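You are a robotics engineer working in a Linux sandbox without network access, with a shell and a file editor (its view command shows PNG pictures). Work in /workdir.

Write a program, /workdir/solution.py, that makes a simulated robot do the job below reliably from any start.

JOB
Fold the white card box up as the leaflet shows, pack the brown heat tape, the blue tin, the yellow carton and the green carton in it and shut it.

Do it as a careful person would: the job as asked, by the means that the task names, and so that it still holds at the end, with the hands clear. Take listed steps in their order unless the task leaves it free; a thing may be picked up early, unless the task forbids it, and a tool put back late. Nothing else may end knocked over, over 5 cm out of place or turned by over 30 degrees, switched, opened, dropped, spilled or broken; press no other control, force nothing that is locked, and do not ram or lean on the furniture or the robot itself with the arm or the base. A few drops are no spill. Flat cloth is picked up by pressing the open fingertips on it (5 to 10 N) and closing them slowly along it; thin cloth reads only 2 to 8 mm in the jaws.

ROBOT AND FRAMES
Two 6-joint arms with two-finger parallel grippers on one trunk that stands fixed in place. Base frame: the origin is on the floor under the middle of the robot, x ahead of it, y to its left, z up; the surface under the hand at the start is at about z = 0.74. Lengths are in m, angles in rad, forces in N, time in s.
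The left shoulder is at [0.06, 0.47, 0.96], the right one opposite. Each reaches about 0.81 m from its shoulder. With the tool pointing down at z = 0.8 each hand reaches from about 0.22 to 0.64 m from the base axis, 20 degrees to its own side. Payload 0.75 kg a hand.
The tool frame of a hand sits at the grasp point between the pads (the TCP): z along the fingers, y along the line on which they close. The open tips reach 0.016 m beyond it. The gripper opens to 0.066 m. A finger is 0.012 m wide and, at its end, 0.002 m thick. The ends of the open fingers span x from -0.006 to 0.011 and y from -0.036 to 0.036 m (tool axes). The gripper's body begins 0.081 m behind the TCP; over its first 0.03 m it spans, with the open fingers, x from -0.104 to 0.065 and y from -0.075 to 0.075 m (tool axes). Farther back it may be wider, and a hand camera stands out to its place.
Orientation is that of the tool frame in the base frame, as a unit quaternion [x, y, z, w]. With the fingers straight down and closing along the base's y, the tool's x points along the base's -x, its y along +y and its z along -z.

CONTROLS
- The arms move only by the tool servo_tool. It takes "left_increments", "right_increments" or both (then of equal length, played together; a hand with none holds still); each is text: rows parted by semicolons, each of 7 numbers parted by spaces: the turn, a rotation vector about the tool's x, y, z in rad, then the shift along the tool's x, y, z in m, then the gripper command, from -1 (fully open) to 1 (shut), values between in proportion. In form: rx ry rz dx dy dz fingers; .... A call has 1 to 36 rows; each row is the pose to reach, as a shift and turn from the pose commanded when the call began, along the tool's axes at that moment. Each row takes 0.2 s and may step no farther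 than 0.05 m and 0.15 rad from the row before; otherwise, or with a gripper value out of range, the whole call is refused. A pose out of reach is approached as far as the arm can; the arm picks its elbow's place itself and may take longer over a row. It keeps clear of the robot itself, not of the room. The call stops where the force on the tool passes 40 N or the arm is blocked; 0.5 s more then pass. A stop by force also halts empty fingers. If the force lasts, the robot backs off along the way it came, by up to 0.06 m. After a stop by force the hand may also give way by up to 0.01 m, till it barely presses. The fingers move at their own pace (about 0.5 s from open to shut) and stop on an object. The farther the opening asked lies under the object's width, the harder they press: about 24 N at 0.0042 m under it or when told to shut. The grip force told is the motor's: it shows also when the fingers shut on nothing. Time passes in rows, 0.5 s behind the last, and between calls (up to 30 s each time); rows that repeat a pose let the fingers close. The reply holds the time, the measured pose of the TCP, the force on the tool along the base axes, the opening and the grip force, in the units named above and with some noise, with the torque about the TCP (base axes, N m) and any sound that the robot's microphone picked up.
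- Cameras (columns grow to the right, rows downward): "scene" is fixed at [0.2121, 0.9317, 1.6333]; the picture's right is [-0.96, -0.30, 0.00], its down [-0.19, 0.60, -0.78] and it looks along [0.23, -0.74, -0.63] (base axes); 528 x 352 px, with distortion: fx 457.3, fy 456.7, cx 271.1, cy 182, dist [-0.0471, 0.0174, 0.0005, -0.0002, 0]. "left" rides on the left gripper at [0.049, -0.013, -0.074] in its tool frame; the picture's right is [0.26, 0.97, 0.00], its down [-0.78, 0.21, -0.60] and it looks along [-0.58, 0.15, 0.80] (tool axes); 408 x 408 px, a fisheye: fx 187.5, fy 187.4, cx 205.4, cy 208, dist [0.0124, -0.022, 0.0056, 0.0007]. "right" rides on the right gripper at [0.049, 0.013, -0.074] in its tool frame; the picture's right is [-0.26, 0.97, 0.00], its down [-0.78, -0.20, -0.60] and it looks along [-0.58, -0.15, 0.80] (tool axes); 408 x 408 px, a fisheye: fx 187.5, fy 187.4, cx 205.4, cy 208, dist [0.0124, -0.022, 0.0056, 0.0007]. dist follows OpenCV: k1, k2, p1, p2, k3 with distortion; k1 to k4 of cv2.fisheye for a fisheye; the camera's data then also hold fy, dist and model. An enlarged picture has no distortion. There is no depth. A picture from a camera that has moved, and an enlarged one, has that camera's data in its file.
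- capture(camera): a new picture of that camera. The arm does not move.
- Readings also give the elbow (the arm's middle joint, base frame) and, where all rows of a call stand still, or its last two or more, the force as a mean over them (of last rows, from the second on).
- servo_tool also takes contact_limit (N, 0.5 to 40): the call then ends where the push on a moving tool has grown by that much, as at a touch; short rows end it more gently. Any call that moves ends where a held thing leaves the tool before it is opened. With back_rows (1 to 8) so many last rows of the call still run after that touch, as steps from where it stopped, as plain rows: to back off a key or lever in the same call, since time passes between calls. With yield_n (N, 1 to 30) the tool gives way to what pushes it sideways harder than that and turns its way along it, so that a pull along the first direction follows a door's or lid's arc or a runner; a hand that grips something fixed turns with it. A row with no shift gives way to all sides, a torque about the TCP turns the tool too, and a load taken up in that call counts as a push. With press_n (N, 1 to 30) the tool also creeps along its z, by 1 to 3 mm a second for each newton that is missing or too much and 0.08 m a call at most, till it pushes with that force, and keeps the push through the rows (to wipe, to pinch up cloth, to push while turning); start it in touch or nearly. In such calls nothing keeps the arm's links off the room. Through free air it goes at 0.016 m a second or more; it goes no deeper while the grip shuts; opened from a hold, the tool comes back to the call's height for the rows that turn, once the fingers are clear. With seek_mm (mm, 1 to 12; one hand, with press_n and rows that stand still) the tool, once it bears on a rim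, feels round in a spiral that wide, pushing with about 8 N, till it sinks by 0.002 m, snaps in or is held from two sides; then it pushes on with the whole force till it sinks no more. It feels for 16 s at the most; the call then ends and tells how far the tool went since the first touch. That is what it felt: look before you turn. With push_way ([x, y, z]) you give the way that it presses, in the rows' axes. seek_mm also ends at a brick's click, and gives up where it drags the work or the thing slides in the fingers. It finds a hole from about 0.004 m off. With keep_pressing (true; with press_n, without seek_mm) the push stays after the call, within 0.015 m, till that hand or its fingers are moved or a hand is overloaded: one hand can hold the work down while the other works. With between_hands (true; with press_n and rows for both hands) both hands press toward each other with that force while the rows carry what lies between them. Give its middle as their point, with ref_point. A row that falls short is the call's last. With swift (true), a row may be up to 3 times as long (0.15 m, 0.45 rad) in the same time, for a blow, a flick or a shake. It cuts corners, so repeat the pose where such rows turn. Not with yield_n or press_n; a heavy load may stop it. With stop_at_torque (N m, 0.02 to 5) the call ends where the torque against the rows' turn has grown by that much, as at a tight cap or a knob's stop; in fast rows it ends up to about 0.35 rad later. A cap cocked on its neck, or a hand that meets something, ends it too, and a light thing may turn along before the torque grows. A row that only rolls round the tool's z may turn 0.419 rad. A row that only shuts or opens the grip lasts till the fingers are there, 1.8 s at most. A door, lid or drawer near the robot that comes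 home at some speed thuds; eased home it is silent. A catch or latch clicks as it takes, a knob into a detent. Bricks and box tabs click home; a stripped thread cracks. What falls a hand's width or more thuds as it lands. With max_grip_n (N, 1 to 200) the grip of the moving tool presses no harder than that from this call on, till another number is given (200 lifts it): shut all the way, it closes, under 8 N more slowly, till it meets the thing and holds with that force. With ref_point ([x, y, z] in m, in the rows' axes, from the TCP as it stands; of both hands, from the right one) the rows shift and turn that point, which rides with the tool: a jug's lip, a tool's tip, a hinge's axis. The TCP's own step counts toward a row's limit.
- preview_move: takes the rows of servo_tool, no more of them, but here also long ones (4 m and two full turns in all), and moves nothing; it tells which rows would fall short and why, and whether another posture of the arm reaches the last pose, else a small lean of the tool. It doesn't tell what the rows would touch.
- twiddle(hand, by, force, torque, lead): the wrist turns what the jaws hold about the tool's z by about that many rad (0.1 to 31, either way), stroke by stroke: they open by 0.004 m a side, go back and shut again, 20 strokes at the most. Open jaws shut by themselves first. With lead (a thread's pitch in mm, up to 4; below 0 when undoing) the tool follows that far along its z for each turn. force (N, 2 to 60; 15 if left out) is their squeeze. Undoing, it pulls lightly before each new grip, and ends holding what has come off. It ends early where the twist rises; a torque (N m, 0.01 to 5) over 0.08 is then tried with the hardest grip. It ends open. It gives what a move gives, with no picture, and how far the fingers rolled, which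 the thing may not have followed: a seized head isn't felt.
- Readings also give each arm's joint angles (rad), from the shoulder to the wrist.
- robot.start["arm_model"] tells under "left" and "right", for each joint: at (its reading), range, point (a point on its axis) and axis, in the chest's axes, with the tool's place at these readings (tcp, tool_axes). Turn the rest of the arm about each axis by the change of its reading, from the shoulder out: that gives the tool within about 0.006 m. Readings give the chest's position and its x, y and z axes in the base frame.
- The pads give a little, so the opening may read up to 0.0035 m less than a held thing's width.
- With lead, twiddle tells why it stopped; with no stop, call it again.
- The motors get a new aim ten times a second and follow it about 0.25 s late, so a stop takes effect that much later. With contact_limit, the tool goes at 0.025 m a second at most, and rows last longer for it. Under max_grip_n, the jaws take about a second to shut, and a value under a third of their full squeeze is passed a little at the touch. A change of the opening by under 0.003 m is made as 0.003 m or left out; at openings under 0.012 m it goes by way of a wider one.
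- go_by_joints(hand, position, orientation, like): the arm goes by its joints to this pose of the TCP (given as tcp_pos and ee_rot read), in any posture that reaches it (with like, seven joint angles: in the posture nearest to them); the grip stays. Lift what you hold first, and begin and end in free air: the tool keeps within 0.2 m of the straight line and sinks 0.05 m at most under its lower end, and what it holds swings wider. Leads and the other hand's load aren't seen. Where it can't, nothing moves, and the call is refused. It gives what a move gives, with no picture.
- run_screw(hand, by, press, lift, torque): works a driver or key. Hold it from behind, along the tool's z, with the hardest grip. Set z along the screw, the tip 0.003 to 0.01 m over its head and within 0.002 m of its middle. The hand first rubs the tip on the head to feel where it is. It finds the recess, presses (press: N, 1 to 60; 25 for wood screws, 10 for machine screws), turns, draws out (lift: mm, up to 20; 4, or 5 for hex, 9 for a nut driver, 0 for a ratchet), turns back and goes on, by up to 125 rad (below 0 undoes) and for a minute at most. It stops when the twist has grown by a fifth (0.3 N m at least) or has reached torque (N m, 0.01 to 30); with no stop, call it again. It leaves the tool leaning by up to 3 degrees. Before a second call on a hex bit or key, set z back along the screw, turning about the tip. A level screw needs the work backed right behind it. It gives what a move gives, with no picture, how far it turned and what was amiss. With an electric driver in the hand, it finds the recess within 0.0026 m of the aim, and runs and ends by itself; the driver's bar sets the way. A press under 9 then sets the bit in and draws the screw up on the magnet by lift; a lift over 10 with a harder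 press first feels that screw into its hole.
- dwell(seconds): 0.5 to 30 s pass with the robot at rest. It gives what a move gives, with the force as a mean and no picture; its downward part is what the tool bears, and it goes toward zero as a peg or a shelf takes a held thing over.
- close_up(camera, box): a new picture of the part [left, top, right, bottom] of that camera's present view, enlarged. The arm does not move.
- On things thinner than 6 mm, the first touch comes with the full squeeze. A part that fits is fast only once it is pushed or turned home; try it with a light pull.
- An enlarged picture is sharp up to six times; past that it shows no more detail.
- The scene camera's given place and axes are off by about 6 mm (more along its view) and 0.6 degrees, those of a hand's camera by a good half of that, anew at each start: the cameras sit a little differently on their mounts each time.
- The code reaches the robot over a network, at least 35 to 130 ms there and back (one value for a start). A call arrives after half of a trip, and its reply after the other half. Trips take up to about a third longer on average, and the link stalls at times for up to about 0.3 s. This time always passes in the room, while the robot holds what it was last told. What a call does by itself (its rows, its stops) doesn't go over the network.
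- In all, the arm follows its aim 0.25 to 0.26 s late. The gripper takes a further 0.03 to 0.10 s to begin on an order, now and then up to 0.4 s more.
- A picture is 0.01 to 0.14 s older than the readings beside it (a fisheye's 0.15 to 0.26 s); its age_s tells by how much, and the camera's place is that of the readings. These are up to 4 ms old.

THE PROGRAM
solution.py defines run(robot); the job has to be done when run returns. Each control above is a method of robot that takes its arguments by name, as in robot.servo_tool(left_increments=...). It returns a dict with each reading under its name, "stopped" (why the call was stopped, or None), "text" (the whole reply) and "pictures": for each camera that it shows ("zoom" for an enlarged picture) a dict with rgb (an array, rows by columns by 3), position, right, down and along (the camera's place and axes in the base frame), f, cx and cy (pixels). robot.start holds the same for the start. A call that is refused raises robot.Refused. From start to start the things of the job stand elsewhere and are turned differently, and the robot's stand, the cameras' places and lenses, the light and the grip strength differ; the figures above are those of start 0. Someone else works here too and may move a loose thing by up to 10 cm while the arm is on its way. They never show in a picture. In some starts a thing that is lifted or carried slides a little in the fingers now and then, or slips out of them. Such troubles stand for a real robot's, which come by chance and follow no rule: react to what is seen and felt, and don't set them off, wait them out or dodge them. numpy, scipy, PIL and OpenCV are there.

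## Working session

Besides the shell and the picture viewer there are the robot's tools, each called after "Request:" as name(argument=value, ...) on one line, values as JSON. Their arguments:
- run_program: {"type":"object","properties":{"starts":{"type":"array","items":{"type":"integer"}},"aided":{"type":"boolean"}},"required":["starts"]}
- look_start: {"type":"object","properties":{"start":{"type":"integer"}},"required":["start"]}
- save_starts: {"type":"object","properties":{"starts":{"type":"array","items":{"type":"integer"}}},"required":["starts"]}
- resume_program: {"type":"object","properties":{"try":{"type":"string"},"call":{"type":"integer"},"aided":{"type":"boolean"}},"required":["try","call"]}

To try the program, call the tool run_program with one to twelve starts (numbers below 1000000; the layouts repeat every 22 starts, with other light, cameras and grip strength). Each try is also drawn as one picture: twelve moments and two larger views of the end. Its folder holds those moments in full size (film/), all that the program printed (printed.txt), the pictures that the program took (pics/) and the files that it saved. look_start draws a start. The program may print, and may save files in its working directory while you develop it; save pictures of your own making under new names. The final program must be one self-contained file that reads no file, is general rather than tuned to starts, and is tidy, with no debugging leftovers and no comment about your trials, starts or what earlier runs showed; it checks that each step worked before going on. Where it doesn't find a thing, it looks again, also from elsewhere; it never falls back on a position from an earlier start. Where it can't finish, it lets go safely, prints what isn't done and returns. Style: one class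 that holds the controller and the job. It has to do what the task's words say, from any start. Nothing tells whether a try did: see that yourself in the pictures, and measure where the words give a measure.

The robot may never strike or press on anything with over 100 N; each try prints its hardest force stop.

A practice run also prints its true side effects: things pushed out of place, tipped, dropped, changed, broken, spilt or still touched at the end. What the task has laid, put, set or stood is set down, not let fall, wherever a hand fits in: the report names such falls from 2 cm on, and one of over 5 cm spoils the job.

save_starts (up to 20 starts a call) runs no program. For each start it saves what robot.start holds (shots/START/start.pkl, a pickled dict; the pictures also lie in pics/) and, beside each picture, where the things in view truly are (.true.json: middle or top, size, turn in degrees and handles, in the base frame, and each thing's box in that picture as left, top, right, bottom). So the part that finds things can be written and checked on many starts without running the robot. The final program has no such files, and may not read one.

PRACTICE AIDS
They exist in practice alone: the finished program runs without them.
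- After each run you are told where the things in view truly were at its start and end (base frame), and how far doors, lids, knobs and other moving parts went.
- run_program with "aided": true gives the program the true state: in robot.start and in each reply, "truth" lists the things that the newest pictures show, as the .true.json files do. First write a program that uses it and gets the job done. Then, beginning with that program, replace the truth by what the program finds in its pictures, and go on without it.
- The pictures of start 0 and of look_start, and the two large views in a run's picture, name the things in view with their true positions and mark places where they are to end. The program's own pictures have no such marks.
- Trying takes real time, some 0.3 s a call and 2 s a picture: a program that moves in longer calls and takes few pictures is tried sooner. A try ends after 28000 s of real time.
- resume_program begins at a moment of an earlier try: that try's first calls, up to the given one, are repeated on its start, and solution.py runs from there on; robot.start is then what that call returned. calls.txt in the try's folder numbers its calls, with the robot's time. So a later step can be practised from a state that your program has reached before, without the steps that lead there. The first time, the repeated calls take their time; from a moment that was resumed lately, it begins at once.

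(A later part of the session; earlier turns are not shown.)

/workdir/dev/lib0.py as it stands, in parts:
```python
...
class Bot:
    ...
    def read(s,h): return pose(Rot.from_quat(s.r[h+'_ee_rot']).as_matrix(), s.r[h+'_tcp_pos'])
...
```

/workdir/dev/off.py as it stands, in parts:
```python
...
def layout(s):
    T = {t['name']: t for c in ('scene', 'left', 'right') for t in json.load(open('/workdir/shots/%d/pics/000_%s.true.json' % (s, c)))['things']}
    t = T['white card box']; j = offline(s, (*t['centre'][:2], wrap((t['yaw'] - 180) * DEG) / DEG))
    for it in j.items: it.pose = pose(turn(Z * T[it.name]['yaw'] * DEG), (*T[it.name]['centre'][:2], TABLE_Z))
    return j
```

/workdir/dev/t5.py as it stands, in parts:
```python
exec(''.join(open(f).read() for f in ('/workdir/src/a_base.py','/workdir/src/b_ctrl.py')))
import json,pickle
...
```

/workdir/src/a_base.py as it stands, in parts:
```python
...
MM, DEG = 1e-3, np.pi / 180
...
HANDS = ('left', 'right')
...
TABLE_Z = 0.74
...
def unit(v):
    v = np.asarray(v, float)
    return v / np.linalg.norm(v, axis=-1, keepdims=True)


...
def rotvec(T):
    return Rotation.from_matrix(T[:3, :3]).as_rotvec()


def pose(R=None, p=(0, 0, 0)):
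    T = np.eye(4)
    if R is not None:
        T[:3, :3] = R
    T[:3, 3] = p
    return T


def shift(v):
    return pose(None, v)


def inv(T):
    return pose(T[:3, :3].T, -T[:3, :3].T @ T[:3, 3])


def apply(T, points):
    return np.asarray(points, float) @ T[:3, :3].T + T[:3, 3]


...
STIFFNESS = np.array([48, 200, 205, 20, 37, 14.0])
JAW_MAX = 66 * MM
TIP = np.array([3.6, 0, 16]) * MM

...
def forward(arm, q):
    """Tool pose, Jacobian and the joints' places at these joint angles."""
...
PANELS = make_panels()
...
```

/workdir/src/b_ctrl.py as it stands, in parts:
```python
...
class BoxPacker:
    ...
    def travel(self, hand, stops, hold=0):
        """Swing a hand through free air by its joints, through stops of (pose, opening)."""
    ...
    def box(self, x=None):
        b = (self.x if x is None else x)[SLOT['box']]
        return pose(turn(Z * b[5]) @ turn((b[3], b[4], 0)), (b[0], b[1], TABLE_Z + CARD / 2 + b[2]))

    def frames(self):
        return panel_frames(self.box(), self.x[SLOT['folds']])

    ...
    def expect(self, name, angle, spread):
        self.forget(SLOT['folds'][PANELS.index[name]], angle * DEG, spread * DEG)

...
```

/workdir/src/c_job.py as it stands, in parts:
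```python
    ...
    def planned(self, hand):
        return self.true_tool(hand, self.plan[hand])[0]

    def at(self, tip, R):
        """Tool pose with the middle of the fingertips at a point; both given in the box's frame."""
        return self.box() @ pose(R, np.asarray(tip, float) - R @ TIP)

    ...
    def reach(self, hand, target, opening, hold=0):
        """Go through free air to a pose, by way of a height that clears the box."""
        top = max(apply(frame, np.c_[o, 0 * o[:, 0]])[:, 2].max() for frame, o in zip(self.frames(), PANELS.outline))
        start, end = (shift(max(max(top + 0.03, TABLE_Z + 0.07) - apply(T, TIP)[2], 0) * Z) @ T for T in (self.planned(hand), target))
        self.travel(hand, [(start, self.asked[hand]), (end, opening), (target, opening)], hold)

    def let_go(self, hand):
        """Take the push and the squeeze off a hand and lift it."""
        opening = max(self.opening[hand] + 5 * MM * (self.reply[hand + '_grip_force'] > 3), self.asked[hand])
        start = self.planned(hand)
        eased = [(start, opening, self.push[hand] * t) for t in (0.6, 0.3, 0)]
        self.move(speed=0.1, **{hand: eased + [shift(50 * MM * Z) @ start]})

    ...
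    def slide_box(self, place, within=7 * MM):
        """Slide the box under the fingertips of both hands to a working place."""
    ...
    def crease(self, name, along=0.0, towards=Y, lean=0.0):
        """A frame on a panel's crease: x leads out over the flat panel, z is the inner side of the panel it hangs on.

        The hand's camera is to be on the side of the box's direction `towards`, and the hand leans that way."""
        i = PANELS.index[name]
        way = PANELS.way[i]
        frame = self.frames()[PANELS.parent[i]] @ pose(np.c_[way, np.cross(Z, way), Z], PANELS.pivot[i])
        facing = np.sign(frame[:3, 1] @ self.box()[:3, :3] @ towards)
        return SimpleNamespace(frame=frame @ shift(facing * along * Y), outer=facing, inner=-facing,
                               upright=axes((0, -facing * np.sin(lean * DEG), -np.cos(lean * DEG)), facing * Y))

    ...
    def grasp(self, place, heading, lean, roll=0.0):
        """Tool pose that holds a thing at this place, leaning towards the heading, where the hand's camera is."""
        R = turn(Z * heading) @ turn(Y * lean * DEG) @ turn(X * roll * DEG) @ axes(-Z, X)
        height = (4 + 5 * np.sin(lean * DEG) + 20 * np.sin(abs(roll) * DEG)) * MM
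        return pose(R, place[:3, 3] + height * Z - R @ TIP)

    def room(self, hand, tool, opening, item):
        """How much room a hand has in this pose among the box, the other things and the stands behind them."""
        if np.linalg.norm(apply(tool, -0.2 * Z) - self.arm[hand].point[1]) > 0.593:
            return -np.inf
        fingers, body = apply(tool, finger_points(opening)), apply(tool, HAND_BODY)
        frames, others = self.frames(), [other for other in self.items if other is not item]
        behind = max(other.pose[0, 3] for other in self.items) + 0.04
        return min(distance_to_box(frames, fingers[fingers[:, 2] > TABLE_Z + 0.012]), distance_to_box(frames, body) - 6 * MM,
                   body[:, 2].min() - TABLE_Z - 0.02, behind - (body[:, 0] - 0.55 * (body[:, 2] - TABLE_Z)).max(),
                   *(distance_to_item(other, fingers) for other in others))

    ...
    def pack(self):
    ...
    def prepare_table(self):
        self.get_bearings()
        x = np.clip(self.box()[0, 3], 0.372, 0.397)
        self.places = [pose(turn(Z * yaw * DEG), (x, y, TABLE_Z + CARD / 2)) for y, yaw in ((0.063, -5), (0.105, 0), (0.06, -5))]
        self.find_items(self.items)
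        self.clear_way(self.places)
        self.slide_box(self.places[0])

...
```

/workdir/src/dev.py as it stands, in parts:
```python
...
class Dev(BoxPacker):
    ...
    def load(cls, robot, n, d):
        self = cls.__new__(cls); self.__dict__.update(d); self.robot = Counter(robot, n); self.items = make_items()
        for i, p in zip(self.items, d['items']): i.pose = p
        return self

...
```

```bash
cd /workdir; cat runs/061*/log.txt | cut -c1-220
```

```text
#3 calibrate l 384 42 -6.9 fit 0.95/303 (T+17 +9 +2)
#6 calibrate l 388 49 -6.4 fit 0.96/233 (T+13 +2 +1)
#8 calibrate l 392 50 -5.4 fit 0.93/155 (T+9 +1 +0)
#10 calibrate l 388 49 -6.1 fit 0.97/264 (T+13 +2 +1)
#13 calibrate r 398 42 -2.9 fit 0.91/310 (T+3 +9 -2)
#16 calibrate r 402 40 -4.1 fit 0.96/278 (T-1 +11 -1)
#18 calibrate r 406 41 -5.6 fit 0.88/146 (T-5 +10 +1)
#20 calibrate r 408 40 -5.8 fit 0.96/245 (T-7 +11 +1)
#23 get_bearings l 398 49 -5.1 fit 0.94/309 (T+3 +2 +0)
  #25 find_items brown 567 179 fill 0.62 (T+5 +3 +0 tilt 0) box [157.2 144.0]
  #25 find_items blue 580 80 fill 0.76 (T+4 +1 +0 tilt 0) box [178.7  46.2]
  #25 find_items yellow 561 -12 fill 0.85 (T+4 +1 +0 +0 tilt 0) box [167.7 -47.2]
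  #25 find_items green 587 -101 fill 0.81 (T+4 +0 +0 -1 tilt 0) box [ 201.0 -133.6]
#28 drag l 397 51 -4.9 fit 0.98/154 (T+4 -0 -0)
   #31 dragged l w 4.0/0N miss [-4.1 -1.5 -1.3] F [ 8 -8 -2]
   #31 dragged r w 3.0/0N miss [ 1.4 -4.9 -0.7] F [-6 -9 11]
#33 drag l 397 59 -4.0 fit 0.97/231 (T+3 +0 -0)
CHECKPOINT making room call 35 t 79.0
#37 lever_up l 395 58 -4.3 fit 0.97/240 (T+5 +1 +0)
   #40 squeezed l w 43.9(46.1)/16N miss [-0.8  1.7 -1.2] F [ 0 -1 20]
   #41 top l w 38.7(43.4)/11N miss [-2.0  1.1 -3.5] F [-11   8  24]
#44 stroke l 398 57 -4.4 fit 0.97/216 (T+5 +1 +0) | side- 13
#47 hold_down r 400 55 -4.5 fit 0.95/157 (T+3 +3 +1)
   #53 swung l w 49.3/2N miss [ 0.9  0.2 -0.9] F [-4 -1 10]
  #54 over | side- 149 | front ear- -40 | back ear- -40 (T+4 +2)
#56 step l 398 57 -4.7 fit 0.87/153 (T+6 +0 +1) | side- 90/T87 | front ear- 0/T-19 | back ear- -0/T-19
#59 fold_sides l 398 57 -4.8 fit 0.86/202 (T+6 +0 -0)
#61 lever_up l 401 56 -4.6 fit 0.96/163 (T+3 +1 -0) | side- ~89
   #64 squeezed l w 40.6(46.1)/10N miss [ 0.1  1.9 -1.6] F [10 -6 11]
   #65 top l w 35.1(43.4)/0N miss [-5.3  4.5 -4.3] F [ 0 -1 14]
#68 stroke l 395 58 -3.2 fit 0.95/152 (T+4 +0 +0) | side+ 4
   #71 squeezed l w 40.2(45.7)/6N miss [-1.5  2.2 -1.5] F [ 4 -3 11]
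   #72 top l w 33.3(42.7)/0N miss [-4.5  4.7 -5.1] F [ 6 -5 10]
#75 stroke l 387 58 -1.1 fit 0.96/151 (T+4 +1 +0) | side+ 9
#78 hold_down r 387 56 -1.4 fit 0.83/146 (T+4 +3 +0) | side- 87
   #85 swung l w 49.0/1N miss [-2.0 -1.7 -0.8] F [ 3 -1 13]
  #86 over | side+ 146 | front ear+ -27 | back ear+ -27 (T+3 +2)
#88 step l 386 58 -0.4 fit 0.77/139 (T+4 +0 +0) | side+ 85 | front ear+ 0/T-11 | back ear+ -0/T-11
   #94 swung l w 48.8/0N miss [-3.0 -2.0 -0.2] F [ 3 -1 12]
  #95 over | side+ 152 | front ear+ -48 | back ear+ -48 (T+3 +0)
#97 step l 386 58 -0.3 fit 0.73/157 (T+3 +0 +0) | side+ 90 | front ear+ -10/T-22 | back ear+ -11/T-22
#100 fold_sides l 386 58 -0.4 fit 0.86/166 (T+3 +1 +0) | back ear+ -7/T-22
CHECKPOINT folding the sides call 100 t 201.6
#103 hold_down l 384 59 -0.4 fit 0.84/229 (T+5 +0 +0)
#107 fold_ear r 387 58 -0.6 fit 0.67/109 (T+2 +1 +1)
  #109 over | side+ 82 | back ear+ 162 (T+2 +1)
#111 fold_ear r 387 58 -0.4 fit 0.82/136 (T+2 +1 +0) | side+ 80 | back ear+ 89
#113 fold_ear r 386 57 -0.4 fit 0.82/180 (T+3 +2 +0)
  #115 over | side- 84 | back ear- 162 (T+3 +2)
#117 fold_ear r 386 58 -0.3 fit 0.84/118 (T+3 +1 +0) | back ear- 90
#122 hold_down r 387 57 -0.4 fit 0.78/171 (T+2 +1 +0)
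#126 fold_ear l 386 58 -0.3 fit 0.84/129 (T+3 -0 +0)
  #128 over | front ear+ 166 (T+3 -0)
#130 fold_ear l 385 59 -0.3 fit 0.77/168 (T+4 -1 +0) | front ear+ 92
#132 fold_ear l 384 59 -0.1 fit 0.88/214 (T+5 -1 +0)
  #134 over | side- 78 | front ear- 164 (T+5 -1)
#136 fold_ear l 385 59 -0.2 fit 0.85/169 (T+4 -1 +0) | front ear- 90
#140 square_side l 385 58 -0.3 fit 0.78/175 (T+4 -0 +0) | side- 88
#144 square_side l 385 58 0.3 fit 0.70/86 (T+3 +0 -0) | side+ 90 | front ear- ~92
CHECKPOINT folding the ears call 146 t 297.7
#148 lever_up l 382 57 0.4 fit 0.83/98 (T+6 +1 -0) | front ear- 90
   #151 squeezed l w 49.3(50.8)/15N miss [-1.4  1.4 -1.5] F [-2  4 21]
   #152 top l w 42.8(47.6)/9N miss [ 0.1  2.9 -3.2] F [-8 15 26]
#155 stroke l 383 54 0.2 fit 0.87/88 (T+6 +1 -0) | inner 10
#158 hold_down r 385 54 0.0 fit 0.75/155 (T+4 +1 -0)
   #162 swung l w 40.0/1N miss [-0.1 -0.6  0.5] F [-6 11  4]
  #163 over | front 91 | top 13 | inner 27 (T+4 +0)
#165 raise_front l 383 54 0.3 fit 0.76/181 (T+6 +0 -0) | front 46 | top -1/T3 | inner 20/T13
  #169 down | front 83 | top 84 | inner 32 | front ear- 89 (T+6 +0)
  #171 STOP ['until', 'roll_front', 'move'] stopped in row 6 (left hand): the held thing left the tool; the commanded pose is now the measured o
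   #174 (90, 90, 60) l w 20.4/4N miss [-1.0  1.6  0.6] F [-7 10  3]
  #175 pinch | front 88 | top 98 | inner 57 | side- 90 | front ear+ 89 (T+6 +0)
   #177 (90, 74, 96) l w 16.8/24N miss [-1.0 -2.5  5.0] F [ 5 -8  0]
  #178 pinch | top 96 | inner 61 (T+6 +0)
   #180 (90, 90, 90) l w 17.8/27N miss [-0.6 -5.1  5.9] F [-6  8 12]
  #181 pinch | inner 63 (T+6 +0)
   #182 (12, 0, 6) l w 18.1/15N miss [-0.6 -5.1  5.8] F [-5  6 14]
  #183 rock (T+6 +0)
   #184 (6, 0, 8) l w 18.6/8N miss [-0.5 -5.1  5.7] F [-6  6 16]
  #185 rock (T+6 +0)
   #186 (6, -4, 12) l w 19.9/8N miss [-0.3 -5.1  4.9] F [-5  6 20]
  #187 rock (T+6 +0)
   #188 (4, 0, 12) l w 20.8/3N miss [-1.0 -5.9  1.8] F [  5 -10   5]
  #189 rock (T+6 +0)
   #190 (4, -4, 16) l w 22.6/5N miss [-0.9 -6.5 -0.9] F [-2  3 18]
  #191 rock (T+6 +0)
   #192 (10, 4, 12) l w 21.0/10N miss [-2.3 -6.7 -2.0] F [  9 -16   0]
  #193 rock | top 94 (T+5 +0)
   #194 (6, -8, 16) l w 24.1/7N miss [-2.5 -6.6 -2.8] F [-2  2 17]
  #195 rock | front 91 | top 86 | inner 72 (T+5 +0)
  #196 STOP ['until', 'roll_front', 'move'] stopped in row 3 (left hand): the held thing left the tool; the commanded pose is now the measured o
#199 roll_front l 383 54 0.3 fit 0.38/51 (T+5 +0 +1) | front 90/T51 | top 83/T56 | inner 96/T52 | side- 88 FAILED
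  #203 down (T+5 +2)
   #207 (90, 90, 60) l w 31.0/30N miss [ 1.4  5.4 -3.1] F [-7 12  0]
  #208 pinch | front 74 | top 13 | inner 106 (T+5 +1)
   #210 (90, 74, 96) l w 30.9/30N miss [ 1.5  3.9 -0.9] F [ 8 -7 -5]
  #211 pinch | front 63 | top 15 (T+5 +1)
   #213 (90, 90, 90) l w 30.9/30N miss [ 1.6  2.0 -0.5] F [-6  8  8]
  #214 pinch | front 68 | top 18 | side- 91 | front ear+ 95 | front ear- 96 (T+5 +1)
   #215 (12, 0, 6) l w 31.3/14N miss [ 1.4  1.9 -0.8] F [-4  6  9]
  #216 rock | top 22 | inner 103 (T+5 +1)
   #217 (6, 0, 8) l w 32.4/8N miss [ 1.3  2.4 -1.2] F [-2  5 10]
  #218 rock | front 66 | top 31 | inner 94 (T+5 +1)
   #219 (6, -4, 12) l w 31.6/5N miss [ 0.5  5.1 -7.0] F [-4  7 11]
  #220 rock | top 38 | inner 88 | front ear+ 91 | front ear- 91 (T+5 +1)
   #221 (4, 0, 12) l w 31.6/5N miss [ 0.3  5.1 -7.1] F [ 8 -8  0]
  #222 rock | front 62 | front ear+ 88 | front ear- 88 (T+5 +1)
   #223 (4, -4, 16) l w 31.5/4N miss [ 0.2  5.3 -7.3] F [-4  8 15]
  #224 rock | front 65 | side- 89 (T+5 +1)
   #225 (10, 4, 12) l w 31.3/10N miss [-0.0  6.2 -7.8] F [ 7 -8  0]
  #226 rock | front 57 (T+5 +1)
   #227 (6, -8, 16) l w 30.9/6N miss [ 0.3  6.2 -6.4] F [-5  9 17]
  #228 rock | front 67 | top 34 | front ear- 90 (T+5 +0)
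#231 roll_front l 383 52 0.4 fit 0.00/32 (T+6 -2 +1 tilt 18) | front 90/T42 | top 83/T25 | inner 96 | back 0/T18 | side- 88 | front ear- 90/T87 FAILED
  #235 down | front 79 | top 35 | inner 99 | back 7 | side- 92 | front ear+ 89 | front ear- 92 (T+3 +6)
  #236 STOP ['until', 'roll_front', 'move'] stopped in row 6 (left hand): the held thing left the tool; the commanded pose is now the measured o
   #240 (90, 90, 60) l w 20.4/2N miss [ 3.3  6.4 -2.2] F [-7 10  1]
  #241 pinch | front 88 | top 62 | side- 88 | front ear- 89 (T+4 +5)
  #242 STOP ['until', 'roll_front', 'move'] stopped in row 3 (left hand): the held thing left the tool; the commanded pose is now the measured o
   #244 (90, 74, 96) l w 11.5/5N miss [3.8 3.4 2.4] F [ 3 -3  0]
  #245 pinch | front 89 | top 66 | inner 108 (T+5 +3)
   #247 (90, 90, 90) l w 8.9/16N miss [4.1 2.1 2.7] F [-5 10 11]
  #248 pinch | top 79 | inner 102 (T+5 +3)
   #249 (12, 0, 6) l w 8.9/17N miss [4.2 2.1 2.6] F [-1  4 12]
  #250 rock (T+5 +3)
   #251 (6, 0, 8) l w 8.9/16N miss [4.3 2.1 2.6] F [ 1  2 14]
  #252 rock (T+6 +3)
  #253 heard: click, click
   #253 (6, -4, 12) l w 9.3/18N miss [4.0 2.0 2.3] F [-3  8 19]
  #254 rock (T+6 +3)
#257 roll_front l 384 53 2.8 fit 0.75/72 (T+5 +2 +0) | top 83/T78 | inner 96/T101 | back 18/T7
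CHECKPOINT folding the front wall call 260 t 477.6
#263 drag l 386 56 2.8 fit 0.77/105 (T+4 -1 +0)
   #266 dragged l w 3.7/0N miss [-5.4 -3.1 -1.0] F [ 5 -7 -1]
   #266 dragged r w 4.0/0N miss [  7.4 -11.4  -1.0] F [ -7 -11  11]
#268 drag l 396 96 2.6 fit 0.48/195 (T+4 -1 +0) | back 4 | lid -2
#271 drag l 396 96 2.7 fit 0.72/105 (T+4 -1 +0)
   #274 dragged l w 3.4/0N miss [-5.5 -4.3 -1.0] F [ 6 -9 -2]
   #274 dragged r w 4.6/0N miss [ 4.5 -7.7 -1.0] F [-6 -9 13]
#276 drag l 398 102 1.6 fit 0.49/192 (T+4 -1 +0)
#280 lever_up r 398 102 1.4 fit 0.46/195 (T+4 -1 +1)
   #283 squeezed r w 31.3(38.4)/5N miss [ -5.2  -9.8 -12.9] F [-2 -3  8]
   #284 top r w 28.3(35.2)/0N miss [ -3.4  -8.7 -15.9] F [-13  -9  13]
#287 stroke r 402 102 1.0 fit 0.74/195 (T+3 -0 -0) | front ear+ ~91 | wing- -9/T1
   #290 squeezed r w 32.5(38.4)/8N miss [ -4.0  -8.8 -10.8] F [-3 -4 10]
   #291 top r w 28.1(35.1)/0N miss [ -3.3  -8.5 -14.0] F [-14 -10  17]
#294 stroke r 403 103 1.1 fit 0.76/191 (T+4 +1 -0)
   #297 squeezed r w 32.9(38.4)/8N miss [ -4.4  -8.5 -10.8] F [-5 -4 11]
   #298 top r w 28.3(35.2)/0N miss [ -3.6  -8.1 -13.9] F [-13  -9  16]
#301 stroke r 404 104 1.6 fit 0.76/191 (T+4 +1 +0)
   #304 squeezed r w 33.0(38.4)/8N miss [ -4.1  -8.7 -10.4] F [-4 -5 12]
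   #305 top r w 27.6(35.2)/0N miss [ -3.0  -8.7 -13.9] F [-13 -10  17]
#308 stroke r 406 106 1.6 fit 0.79/186 (T+4 +0 +0) | back 5 | front ear+ ~93
   #311 squeezed r w 33.1(38.4)/7N miss [ -3.7  -8.4 -10.5] F [-5 -5 10]
   #312 top r w 28.1(35.2)/0N miss [ -2.9  -8.1 -13.6] F [-12  -8  17]
#315 stroke r 408 107 1.9 fit 0.76/191 (T+3 +1 +0) | inner ~100
   #318 squeezed r w 33.1(38.4)/8N miss [ -4.2  -9.1 -10.5] F [-6 -4 11]
   #319 top r w 27.8(35.1)/0N miss [ -3.1  -8.8 -13.8] F [-14 -10  18]
#322 stroke r 409 109 2.0 fit 0.77/191 (T+4 +0 -0)
   #325 squeezed r w 32.7(38.4)/7N miss [ -4.5  -8.2 -10.5] F [-5 -5 12]
   #326 top r w 27.0(35.2)/0N miss [ -3.2  -8.0 -14.1] F [-14 -10  18]
#329 stroke r 412 110 1.9 fit 0.77/191 (T+3 +0 +0)
   #332 squeezed r w 33.0(38.4)/10N miss [ -3.8  -8.7 -10.7] F [-4 -4 13]
   #333 top r w 28.1(35.2)/0N miss [ -3.0  -8.2 -14.0] F [-13 -10  18]
#336 stroke r 413 111 2.2 fit 0.77/189 (T+4 +1 -0) | front ear+ ~94
   #339 squeezed r w 33.1(38.4)/10N miss [ -3.8  -8.7 -10.8] F [-3 -2 12]
   #340 top r w 28.2(35.2)/0N miss [ -2.9  -8.0 -13.8] F [-13 -10  17]
#343 stroke r 416 113 2.4 fit 0.76/193 (T+4 +1 -0)
   #346 squeezed r w 33.1(38.4)/9N miss [ -3.8  -8.6 -10.7] F [-4 -3 12]
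   #347 top r w 27.9(35.2)/0N miss [ -2.8  -8.1 -13.9] F [-14 -10  17]
#350 stroke r 417 115 2.8 fit 0.76/194 (T+4 -0 +0)
^^^^^^^^^^^^^^^^^^^^^^^^^^^^^^^^^^^^^^^^^^^^^^^^^^^^^^^^^^^^^^^^^^^^^^^^
  File "solution.py", line 1122, in fold_over
    self.until(f'folding the {name} panel', lambda: self.fold(name) > least, step, [name])
    ~~~~~~~~~~^^^^^^^^^^^^^^^^^^^^^^^^^^^^^^^^^^^^^^^^^^^^^^^^^^^^^^^^^^^^^^^^^^^^^^^^^^^^
  File "solution.py", line 915, in until
    step(attempt)
    ~~~~^^^^^^^^^
  File "solution.py", line 1116, in step
    self.lift_rim(hand, [name], width, **lever)
    ~~~~~~~~~~~~~^^^^^^^^^^^^^^^^^^^^^^^^^^^^^^
  File "solution.py", line 1080, in lift_rim
    self.until(f'lifting the {names[-1]} panel', lambda: slope() > 8, stroke, names[-1:], tries=10)
    ~~~~~~~~~~^^^^^^^^^^^^^^^^^^^^^^^^^^^^^^^^^^^^^^^^^^^^^^^^^^^^^^^^^^^^^^^^^^^^^^^^^^^^^^^^^^^^^
  File "solution.py", line 920, in until
    raise Trouble(f'{what} did not work')
<run_path>.Trouble: lifting the wing- panel did not work

CHECKPOINT end call 350 t 645.4
```

```bash
cd /workdir
cat > dev/t11.py <<'E'
exec(open('/workdir/dev/off.py').read())
FOLDED={'side+':89,'side-':89,'front':90,'top':80,'inner':100,'front ear+':90,'front ear-':90,'back ear+':88,'back ear-':88,'back':32,'wing+':90,'wing-':90,'flap':68}
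for s in map(int,sys.argv[1:]):
    j=layout(s); j.talk=False; j.quiet=True; t0=time.time(); p0=[i.pose[:2,3].copy() for i in j.items]
    try:
        j.prepare_table(); moved=['%s%s'%(i.name[:2],np.round((i.pose[:2,3]-p)*1000)) for i,p in zip(j.items,p0) if np.linalg.norm(i.pose[:2,3]-p)>1e-3]
        j.slide_box(j.places[2])
        for n,a in FOLDED.items(): j.expect(n,a,1)
        j.pack(); end='ok'
    except Trouble as e: end='FAIL %s'%e
    print(s,end,'x %.3f'%j.places[0][0,3],moved,' | '.join(j.plans),'%.0fs'%(time.time()-t0),flush=True)
E
(python3 dev/t11.py 0 1 2 3 4 5 6 7 8 9 10 > tmp/a.txt 2>&1 &  python3 dev/t11.py 11 12 13 14 15 16 17 18 19 20 21 > tmp/b.txt 2>&1; wait); cat tmp/a.txt tmp/b.txt
```

```text
packing the brown heat tape: the left hand cannot reach a place
0 FAIL setback x 0.397 [] br l 83 l12>12 r0 c3 2s
packing the yellow carton: the right hand cannot reach a place
1 FAIL setback x 0.372 ['ye[56.0 -0.0]', 'gr[40.0 -0.0]'] ye r 165 l24>24 r0 c9 | gr r 263 l12>12 r0 c3 | br l 80 l12>12 r0 c4 | bl l 86 l12>12 r0 c3 | ye r 165 l6>12 r-9 c71 2s
packing the yellow carton: the right hand cannot reach a place
2 FAIL setback x 0.372 [] br l 91 l12>12 r0 c4 | bl l 97 l18>18 r0 c5 | ye r -149 l24>24 r0 c17 2s
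packing the green carton: the right hand cannot reach a place
3 FAIL setback x 0.372 ['bl[32.0 -0.0]', 'gr[16.0 -0.0]'] bl l 54 l12>12 r0 c3 | gr r 254 l12>12 r0 c3 | br l 81 l12>12 r0 c4 | bl l 85 l12>12 r0 c3 | ye l 96 l24>24 r0 c11 | gr r -106 l24>24 r0 c11 3s
packing the blue tin: the right hand cannot reach a place
4 FAIL setback x 0.372 ['gr[ 16.0 -10.0]'] gr r 176 l24>24 r0 c9 | br l 85 l12>12 r0 c3 | bl r -99 l12>12 r0 c4 3s
packing the yellow carton: the left hand cannot reach a place
5 FAIL setback x 0.387 [] br l 78 l12>12 r0 c4 | bl l 101 l18>18 r0 c5 | ye l 121 l42>24 r0 c68 2s
packing the yellow carton: the left hand cannot reach a place
6 FAIL setback x 0.372 [] br l 78 l12>12 r0 c4 | bl l 124 l24>24 r0 c18 | ye l 67 l12>12 r0 c6 2s
packing the blue tin: the left hand cannot reach a place
7 FAIL setback x 0.397 [] br l 91 l12>12 r0 c4 | bl l 128 l18>18 r0 c9 2s
packing the brown heat tape: the left hand cannot reach a place
8 FAIL setback x 0.397 [] br l 79 l12>12 r0 c4 1s
packing the yellow carton: there is no room to take the yellow carton
9 FAIL setback x 0.397 ['br[16.0 -0.0]'] br l 72 l18>18 r0 c3 | br l 88 l12>12 r0 c3 | bl l 128 l24>24 r0 c19 2s
packing the brown heat tape: the left hand cannot reach a place
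10 FAIL setback x 0.394 [] br l 80 l18>18 r0 c4 1s
packing the green carton: the right hand cannot reach a place
11 FAIL setback x 0.390 ['gr[ 16.0 -10.0]'] gr r -119 l12>12 r0 c3 | br l 91 l12>12 r0 c4 | bl l 113 l24>24 r0 c17 | ye l 124 l30>24 r0 c72 | gr r -119 l18>24 r-9 c54 2s
packing the blue tin: the left hand cannot reach a place
12 FAIL setback x 0.397 [] br l 79 l12>12 r0 c4 | bl l 104 l18>18 r0 c6 2s
setting the yellow carton aside: the left hand cannot reach a place
13 FAIL setback x 0.372 [] ye l 174 l30>30 r0 c15 0s
packing the yellow carton: the right hand cannot reach a place
14 FAIL setback x 0.372 ['gr[ 40.0 -20.0]'] gr r -92 l12>12 r0 c3 | br l 78 l12>12 r0 c4 | bl l 88 l12>12 r0 c3 | ye r -92 l30>30 r9 c51 2s
packing the green carton: the right hand cannot reach a place
15 FAIL setback x 0.372 ['gr[16.0 10.0]'] gr r 192 l18>18 r0 c3 | br l 83 l12>12 r0 c3 | bl l 105 l18>18 r0 c6 | ye l 147 l24>24 r0 c18 | gr r -168 l18>24 r0 c36 2s
packing the yellow carton: the right hand cannot reach a place
16 FAIL setback x 0.397 [] br l 92 l12>12 r0 c4 | bl l 130 l24>24 r0 c19 | ye r 219 l18>18 r0 c9 2s
packing the green carton: the right hand cannot reach a place
17 FAIL setback x 0.372 ['gr[24.0 10.0]'] gr r -54 l12>12 r0 c3 | br l 92 l12>12 r0 c4 | bl l 84 l18>18 r0 c3 | ye r -128 l36>30 r0 c38 | gr r -54 l12>24 r0 c42 3s
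packing the blue tin: the right hand cannot reach a place
18 FAIL setback x 0.372 ['ye[40.0 -0.0]', 'gr[24.0 20.0]'] ye r 201 l30>30 r0 c15 | gr r 275 l12>12 r0 c3 | br l 84 l12>12 r0 c3 | bl r -96 l18>18 r0 c3 2s
packing the green carton: the right hand cannot reach a place
19 FAIL setback x 0.384 [] br l 92 l12>12 r0 c4 | bl l 92 l12>12 r0 c4 | ye r 247 l42>30 r0 c54 | gr r 183 l12>24 r0 c38 2s
packing the brown heat tape: the left hand cannot reach a place
20 FAIL setback x 0.397 [] br l 80 l18>18 r0 c4 1s
packing the brown heat tape: the left hand cannot reach a place
21 FAIL setback x 0.397 ['ye[ 56.0 110.0]'] ye r -140 l18>18 r0 c3 | br l 147 l18>18 r0 c12 1s
```

```bash
cd /workdir && cat > dev/t12.py <<'E'
exec(open('/workdir/dev/off.py').read())
j=layout(0)
for h in HANDS:
    a=j.arm[h]; print(a.point*1000, a.limits/DEG, a.at/DEG)
    for e in (0.0,0.1,0.2,.3,.4,.5):
        q=a.at.copy(); q[2]=e; T,_,p=forward(a,q); print(e, np.linalg.norm(apply(T,-.2*Z)-p[1]), np.linalg.norm(p[4]-p[1]), apply(inv(T),p[4])*1000, np.linalg.norm(p[1]-a.point[1]))
E
python3 dev/t12.py; sed -i 's/    except Trouble as e: end=.FAIL %s.%e/    except Trouble as e:\n        while e.__context__: e=e.__context__\n        end="FAIL %s "%e+">".join("%s:%d"%(f.name,f.lineno) for f in traceback.extract_tb(e.__traceback__))/' dev/t11.py; python3 dev/t11.py 0 1 2 7 13
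```

```text
[[  60.0  470.0  912.0]
 [  60.0  470.0  960.0]
 [ 114.6  425.6 1257.6]
 [ 268.8  299.8 1237.7]
 [ 345.9  237.0 1227.7]
 [ 344.1  238.2 1123.0]] [[-175.0  175.0]
 [-104.0   70.0]
 [   2.0  178.0]
 [-175.0  175.0]
 [-105.0  126.0]
 [-175.0  175.0]] [39.2  2.1 93.6  0.1 85.5 39.0]
0.0 0.6027567902145815 0.6028531601223249 [  -0.1   -0.0 -199.7] 0.0
0.1 0.6049787721012575 0.6050627314494588 [  -0.1   -0.0 -199.7] 0.0
0.2 0.6056887676317028 0.6057601030357042 [  -0.1   -0.0 -199.7] 0.0
0.3 0.604885001674901 0.6049435313246803 [  -0.1   -0.0 -199.7] 0.0
0.4 0.6025694838068933 0.6026150578950854 [  -0.1   -0.0 -199.7] 0.0
0.5 0.598748003303976 0.598780504373766 [  -0.1   -0.0 -199.7] 0.0
[[  59.6 -470.0  911.9]
 [  59.6 -470.0  960.0]
 [ 137.4 -328.5 1219.7]
 [ 233.4 -153.2 1227.9]
 [ 281.6  -65.6 1232.0]
 [ 280.5  -67.5 1127.3]] [[-175.0  175.0]
 [-104.0   70.0]
 [   2.0  178.0]
 [-175.0  175.0]
 [-105.0  126.0]
 [-175.0  175.0]] [61.3 20.6 67.0  0.0 93.6 61.0]
0.0 0.6028717556261537 0.6029830853441063 [  -0.1    0.0 -199.7] 0.0
0.1 0.6050906476547607 0.6051891802430049 [  -0.1    0.0 -199.7] 0.0
0.2 0.6057972705780968 0.6058827555480406 [  -0.1    0.0 -199.7] 0.0
0.3 0.6049898577083446 0.6050620772073697 [  -0.1    0.0 -199.7] 0.0
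0.4 0.6026704277269926 0.6027291970514757 [  -0.1    0.0 -199.7] 0.0
0.5 0.5988447796549973 0.5988899476802586 [  -0.1    0.0 -199.7] 0.0
packing the brown heat tape: the left hand cannot reach a place
0 FAIL the left hand cannot reach a place step:1511>move_item:1475>pick:1451>reach:873>travel:598 x 0.397 [] br l 83 l12>12 r0 c3 2s
packing the yellow carton: the right hand cannot reach a place
1 FAIL the right hand cannot reach a place step:1511>move_item:1475>pick:1451>reach:873>travel:598 x 0.372 ['ye[56.0 -0.0]', 'gr[40.0 -0.0]'] ye r 165 l24>24 r0 c9 | gr r 263 l12>12 r0 c3 | br l 80 l12>12 r0 c4 | bl l 86 l12>12 r0 c3 | ye r 165 l6>12 r-9 c71 3s
packing the yellow carton: the right hand cannot reach a place
2 FAIL the right hand cannot reach a place step:1511>move_item:1475>pick:1451>reach:873>travel:598 x 0.372 [] br l 91 l12>12 r0 c4 | bl l 97 l18>18 r0 c5 | ye r -149 l24>24 r0 c17 2s
packing the blue tin: the left hand cannot reach a place
7 FAIL the left hand cannot reach a place step:1511>move_item:1475>pick:1451>reach:873>travel:598 x 0.397 [] br l 91 l12>12 r0 c4 | bl l 128 l18>18 r0 c9 2s
setting the yellow carton aside: the left hand cannot reach a place
13 FAIL the left hand cannot reach a place step:1511>move_item:1475>pick:1461>move:526 x 0.372 [] ye l 174 l30>30 r0 c15 0s
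```

```bash
cd /workdir && python3 - <<'E'
s=open('src/c_job.py').read()
s=s.replace('''        top = max(apply(frame, np.c_[o, 0 * o[:, 0]])[:, 2].max() for frame, o in zip(self.frames(), PANELS.outline))
        start, end = (shift(max(max(top + 0.03, TABLE_Z + 0.07) - apply(T, TIP)[2], 0) * Z) @ T for T in (self.planned(hand), target))
        self.travel(hand, [(start, self.asked[hand]), (end, opening), (target, opening)], hold)
''','''        top = max(apply(frame, np.c_[o, 0 * o[:, 0]])[:, 2].max() for frame, o in zip(self.frames(), PANELS.outline))
        start, end = (self.lifted(hand, T, max(top + 0.03, TABLE_Z + 0.07) - apply(T, TIP)[2]) for T in (self.planned(hand), target))
        self.travel(hand, [(start, self.asked[hand]), (end, opening), (target, opening)], hold)

    def lifted(self, hand, tool, by):
        """A tool pose raised by so much, and drawn towards the shoulder where it would else be out of reach."""
        tool = shift(max(by, 0) * Z) @ tool
        arm = apply(tool, -0.2 * Z) - self.arm[hand].point[1]
        return shift(-max(np.linalg.norm(arm) - WRIST_REACH, 0) * 1.1 * unit(arm * (1, 1, 0))) @ tool
''')
s=s.replace("self.arm[hand].point[1]) > 0.593:","self.arm[hand].point[1]) > WRIST_REACH - 6 * MM:")
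s=s.replace("eased + [shift(50 * MM * Z) @ start]","eased + [self.lifted(hand, start, 50 * MM)]")
s=s.replace('''        i = PANELS.index[name]
        way = PANELS.way[i]
        frame = self.frames()[PANELS.parent[i]] @ pose(''','''        i = PANELS.index[name]
        way = PANELS.way[i]
        frame = self.box() @ pose(''')
s=s.replace('''"""A frame on a panel's crease: x leads out over the flat panel, z is the inner side of the panel it hangs on.
''','''"""A frame on a crease of the blank as it lies on the table: x leads out over the flat panel, z is up.
''')
open('src/c_job.py','w').write(s)
s=open('src/a_base.py').read()
s=s.replace("JAW_MAX = 66 * MM\n","JAW_MAX, WRIST_REACH = 66 * MM, 0.598\n")
open('src/a_base.py','w').write(s)
E
(python3 dev/t11.py 0 1 2 3 4 5 6 7 8 9 10 > tmp/a.txt 2>&1 &  python3 dev/t11.py 11 12 13 14 15 16 17 18 19 20 21 > tmp/b.txt 2>&1; wait); cat tmp/a.txt tmp/b.txt; cat src/[a-c]_*.py | sed -n '1466,1470p'
```

```text
packing the yellow carton: the right hand cannot reach a place
0 FAIL the right hand cannot reach a place step:1517>move_item:1481>pick:1467>move:526 x 0.397 [] br l 83 l12>12 r0 c3 | bl l 89 l18>18 r0 c3 | ye r 266 l42>30 r0 c51 3s
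packing the yellow carton: the right hand cannot reach a place
1 FAIL the right hand cannot reach a place step:1517>move_item:1490>move:526 x 0.372 ['ye[56.0 -0.0]', 'gr[40.0 -0.0]'] ye r 165 l24>24 r0 c9 | gr r 263 l12>12 r0 c3 | br l 80 l12>12 r0 c4 | bl l 86 l12>12 r0 c3 | ye r 165 l6>12 r-9 c71 3s
packing the yellow carton: the right hand cannot reach a place
2 FAIL the right hand cannot reach a place step:1517>move_item:1481>pick:1467>move:526 x 0.372 [] br l 91 l12>12 r0 c4 | bl l 97 l18>18 r0 c5 | ye r -149 l24>24 r0 c17 2s
packing the green carton: the right hand cannot reach a place
3 FAIL the right hand cannot reach a place step:1517>move_item:1490>move:526 x 0.372 ['bl[32.0 -0.0]', 'gr[16.0 -0.0]'] bl l 69 l12>12 r0 c3 | gr r 254 l12>12 r0 c3 | br l 81 l12>12 r0 c4 | bl l 85 l12>12 r0 c3 | ye l 96 l24>24 r0 c11 | gr r -106 l24>24 r0 c11 3s
packing the blue tin: the right hand cannot reach a place
4 FAIL the right hand cannot reach a place step:1517>move_item:1490>move:526 x 0.372 ['gr[ 16.0 -10.0]'] gr r 176 l24>24 r0 c9 | br l 85 l12>12 r0 c3 | bl r -99 l12>12 r0 c4 2s
packing the yellow carton: the left hand cannot reach a place
5 FAIL the left hand cannot reach a place step:1517>move_item:1481>pick:1467>move:526 x 0.387 [] br l 78 l12>12 r0 c4 | bl l 101 l18>18 r0 c5 | ye l 121 l42>24 r0 c68 2s
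packing the green carton: the right hand cannot reach a place
6 FAIL the right hand cannot reach a place step:1517>move_item:1490>move:526 x 0.372 [] br l 78 l12>12 r0 c4 | bl l 124 l24>24 r0 c18 | ye l 67 l12>12 r0 c6 | gr r -173 l24>24 r0 c20 2s
packing the blue tin: the left hand cannot reach a place
7 FAIL the left hand cannot reach a place step:1517>move_item:1481>pick:1467>move:526 x 0.397 [] br l 91 l12>12 r0 c4 | bl l 128 l18>18 r0 c9 2s
packing the yellow carton: the right hand cannot reach a place
8 FAIL the right hand cannot reach a place step:1517>move_item:1481>pick:1467>move:526 x 0.397 [] br l 79 l12>12 r0 c4 | bl l 127 l36>24 r0 c55 | ye r -96 l24>24 r0 c44 2s
packing the yellow carton: there is no room to take the yellow carton
9 FAIL there is no room to take the yellow carton step:1517>move_item:1481>pick:1453>plan_move:1448 x 0.397 ['br[16.0 -0.0]'] br l 72 l18>18 r0 c3 | br l 88 l12>12 r0 c3 | bl l 128 l24>24 r0 c19 2s
packing the blue tin: the left hand cannot reach a place
10 FAIL the left hand cannot reach a place step:1517>move_item:1481>pick:1467>move:526 x 0.394 [] br l 80 l18>18 r0 c4 | bl l 128 l30>24 r0 c37 1s
packing the green carton: the right hand cannot reach a place
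11 FAIL the right hand cannot reach a place step:1517>move_item:1490>move:526 x 0.390 ['gr[ 16.0 -10.0]'] gr r -119 l12>12 r0 c3 | br l 91 l12>12 r0 c4 | bl l 113 l24>24 r0 c17 | ye l 124 l30>24 r0 c72 | gr r -119 l18>24 r-9 c54 2s
packing the blue tin: the left hand cannot reach a place
12 FAIL the left hand cannot reach a place step:1517>move_item:1481>pick:1467>move:526 x 0.397 [] br l 79 l12>12 r0 c4 | bl l 104 l18>18 r0 c6 2s
setting the yellow carton aside: the left hand cannot reach a place
13 FAIL the left hand cannot reach a place step:1517>move_item:1481>pick:1467>move:526 x 0.372 [] ye l 174 l30>30 r0 c15 0s
packing the yellow carton: the right hand cannot reach a place
14 FAIL the right hand cannot reach a place step:1517>move_item:1481>pick:1467>move:526 x 0.372 ['gr[ 40.0 -20.0]'] gr r -92 l12>12 r0 c3 | br l 78 l12>12 r0 c4 | bl l 88 l12>12 r0 c3 | ye r -92 l30>30 r9 c51 2s
packing the green carton: the right hand cannot reach a place
15 FAIL the right hand cannot reach a place step:1517>move_item:1490>move:526 x 0.372 ['gr[16.0 10.0]'] gr r 192 l18>18 r0 c3 | br l 83 l12>12 r0 c3 | bl l 105 l18>18 r0 c6 | ye l 147 l24>24 r0 c18 | gr r -168 l18>24 r0 c36 2s
packing the yellow carton: the right hand cannot reach a place
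16 FAIL the right hand cannot reach a place step:1517>move_item:1490>move:526 x 0.397 [] br l 92 l12>12 r0 c4 | bl l 130 l24>24 r0 c19 | ye r 219 l18>18 r0 c9 2s
packing the green carton: the right hand cannot reach a place
17 FAIL the right hand cannot reach a place step:1517>move_item:1490>move:526 x 0.372 ['gr[24.0 10.0]'] gr r -54 l12>12 r0 c3 | br l 92 l12>12 r0 c4 | bl l 84 l18>18 r0 c3 | ye r -128 l36>30 r0 c38 | gr r -54 l12>24 r0 c42 2s
packing the blue tin: the right hand cannot reach a place
18 FAIL the right hand cannot reach a place step:1517>move_item:1490>move:526 x 0.372 ['ye[40.0 -0.0]', 'gr[24.0 20.0]'] ye r 201 l30>30 r0 c15 | gr r 275 l12>12 r0 c3 | br l 84 l12>12 r0 c3 | bl r -96 l18>18 r0 c3 2s
packing the green carton: the right hand cannot reach a place
19 FAIL the right hand cannot reach a place step:1517>move_item:1490>move:526 x 0.384 [] br l 92 l12>12 r0 c4 | bl l 92 l12>12 r0 c4 | ye r 247 l42>30 r0 c54 | gr r 183 l12>24 r0 c38 2s
packing the yellow carton: the right hand cannot reach a place
20 FAIL the right hand cannot reach a place step:1517>move_item:1481>pick:1467>move:526 x 0.397 [] br l 95 l12>12 r0 c4 | bl l 118 l18>18 r0 c8 | ye r 180 l24>24 r0 c21 2s
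packing the yellow carton: the right hand cannot reach a place
21 FAIL the right hand cannot reach a place step:1517>move_item:1490>move:526 x 0.397 ['ye[ 56.0 110.0]'] ye r -140 l18>18 r0 c3 | br l 117 l24>24 r0 c17 | bl l 126 l30>24 r0 c36 | ye r -140 l18>18 r-9 c45 2s
        self.settle(hand, within=1.5 * MM)
        self.move(speed=0.04, hold=1, **{hand: grasp})
        self.note('at', hand)
        self.play({hand: [(self.plan[hand], 0, np.zeros(3))]}, hold=6, max_grip_n=ITEM_GRIP)
        self.note('gripped', hand, item.width)
```

```bash
cd /workdir && cat > dev/t13.py <<'E'
exec(open('/workdir/dev/off.py').read())
def ok(j,hand,tool):
    arm=apply(tool,-.2*Z)-j.arm[hand].point[1]; d=np.linalg.norm(arm)
    return d<.598 and np.arcsin(arm[2]/d)+np.arccos((d*d+.306**2-.3**2)/(2*d*.306))>12*DEG
for s in range(22):
    j=layout(s); out=[]
    for it in j.items:
        res=[]
        for off in ((0,) if it.round else (0,10,20,30)):
            best=99
            for h in HANDS:
                home=np.arctan2(*(j.arm[h].point[1]-it.pose[:3,3])[1::-1])
                for hd in ([home] if it.round else [rotvec(it.pose)[2]+a+b*off*DEG for a in (0,np.pi) for b in (-1,1)]):
                    for lean in range(0,56,3):
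                        if ok(j,h,j.grasp(it.pose,hd,lean)): best=min(best,lean); break
            res.append(best)
            if best<25: break
        out.append('%s %s'%(it.name[:2],res))
    print(s,*out)
T=json.load(open('shots/0/pics/000_scene.true.json'))
print([t for t in T['things'] if 'goal' in t['name'] or 'inside' in t['name'] or 'green' in t['name']], [k for k in T])
E
python3 dev/t13.py
```

```text
0 br [3] bl [9] ye [99, 36, 30, 30] gr [15]
1 br [0] bl [3] ye [0] gr [0]
2 br [0] bl [9] ye [27, 27, 27, 27] gr [12]
3 br [0] bl [0] ye [27, 21] gr [3]
4 br [0] bl [0] ye [39, 39, 42, 21] gr [21]
5 br [0] bl [12] ye [45, 42, 42, 45] gr [9]
6 br [0] bl [24] ye [6] gr [18]
7 br [0] bl [18] ye [42, 33, 30, 30] gr [24]
8 br [6] bl [36] ye [27, 21] gr [99, 99, 99, 99]
9 br [3] bl [24] ye [99, 99, 99, 51] gr [18]
10 br [6] bl [30] ye [99, 39, 33, 30] gr [99, 18]
11 br [3] bl [21] ye [30, 30, 30, 33] gr [0]
12 br [3] bl [15] ye [24] gr [99, 99, 99, 36]
13 br [0] bl [9] ye [27, 21] gr [6]
14 br [0] bl [3] ye [99, 39, 33, 30] gr [0]
15 br [0] bl [12] ye [24] gr [9]
16 br [0] bl [24] ye [15] gr [0]
17 br [0] bl [9] ye [36, 36, 36, 42] gr [0]
18 br [6] bl [12] ye [21] gr [0]
19 br [3] bl [0] ye [45, 39, 39, 33] gr [0]
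20 br [6] bl [18] ye [27, 24] gr [0]
21 br [21] bl [27] ye [0] gr [15]
[{'name': 'white card box inside', 'top': [0.397, 0.044, 0.743], 'size': [0.136, 0.106], 'yaw': 152.0}, {'name': 'green carton', 'centre': [0.551, -0.087, 0.748], 'size': [0.062, 0.038, 0.016], 'yaw': -101.0, 'tilt': 0, 'foot_top_z': [0.74, 0.756], 'box': [248, 173, 269, 191]}] ['time_s', 'things']
```

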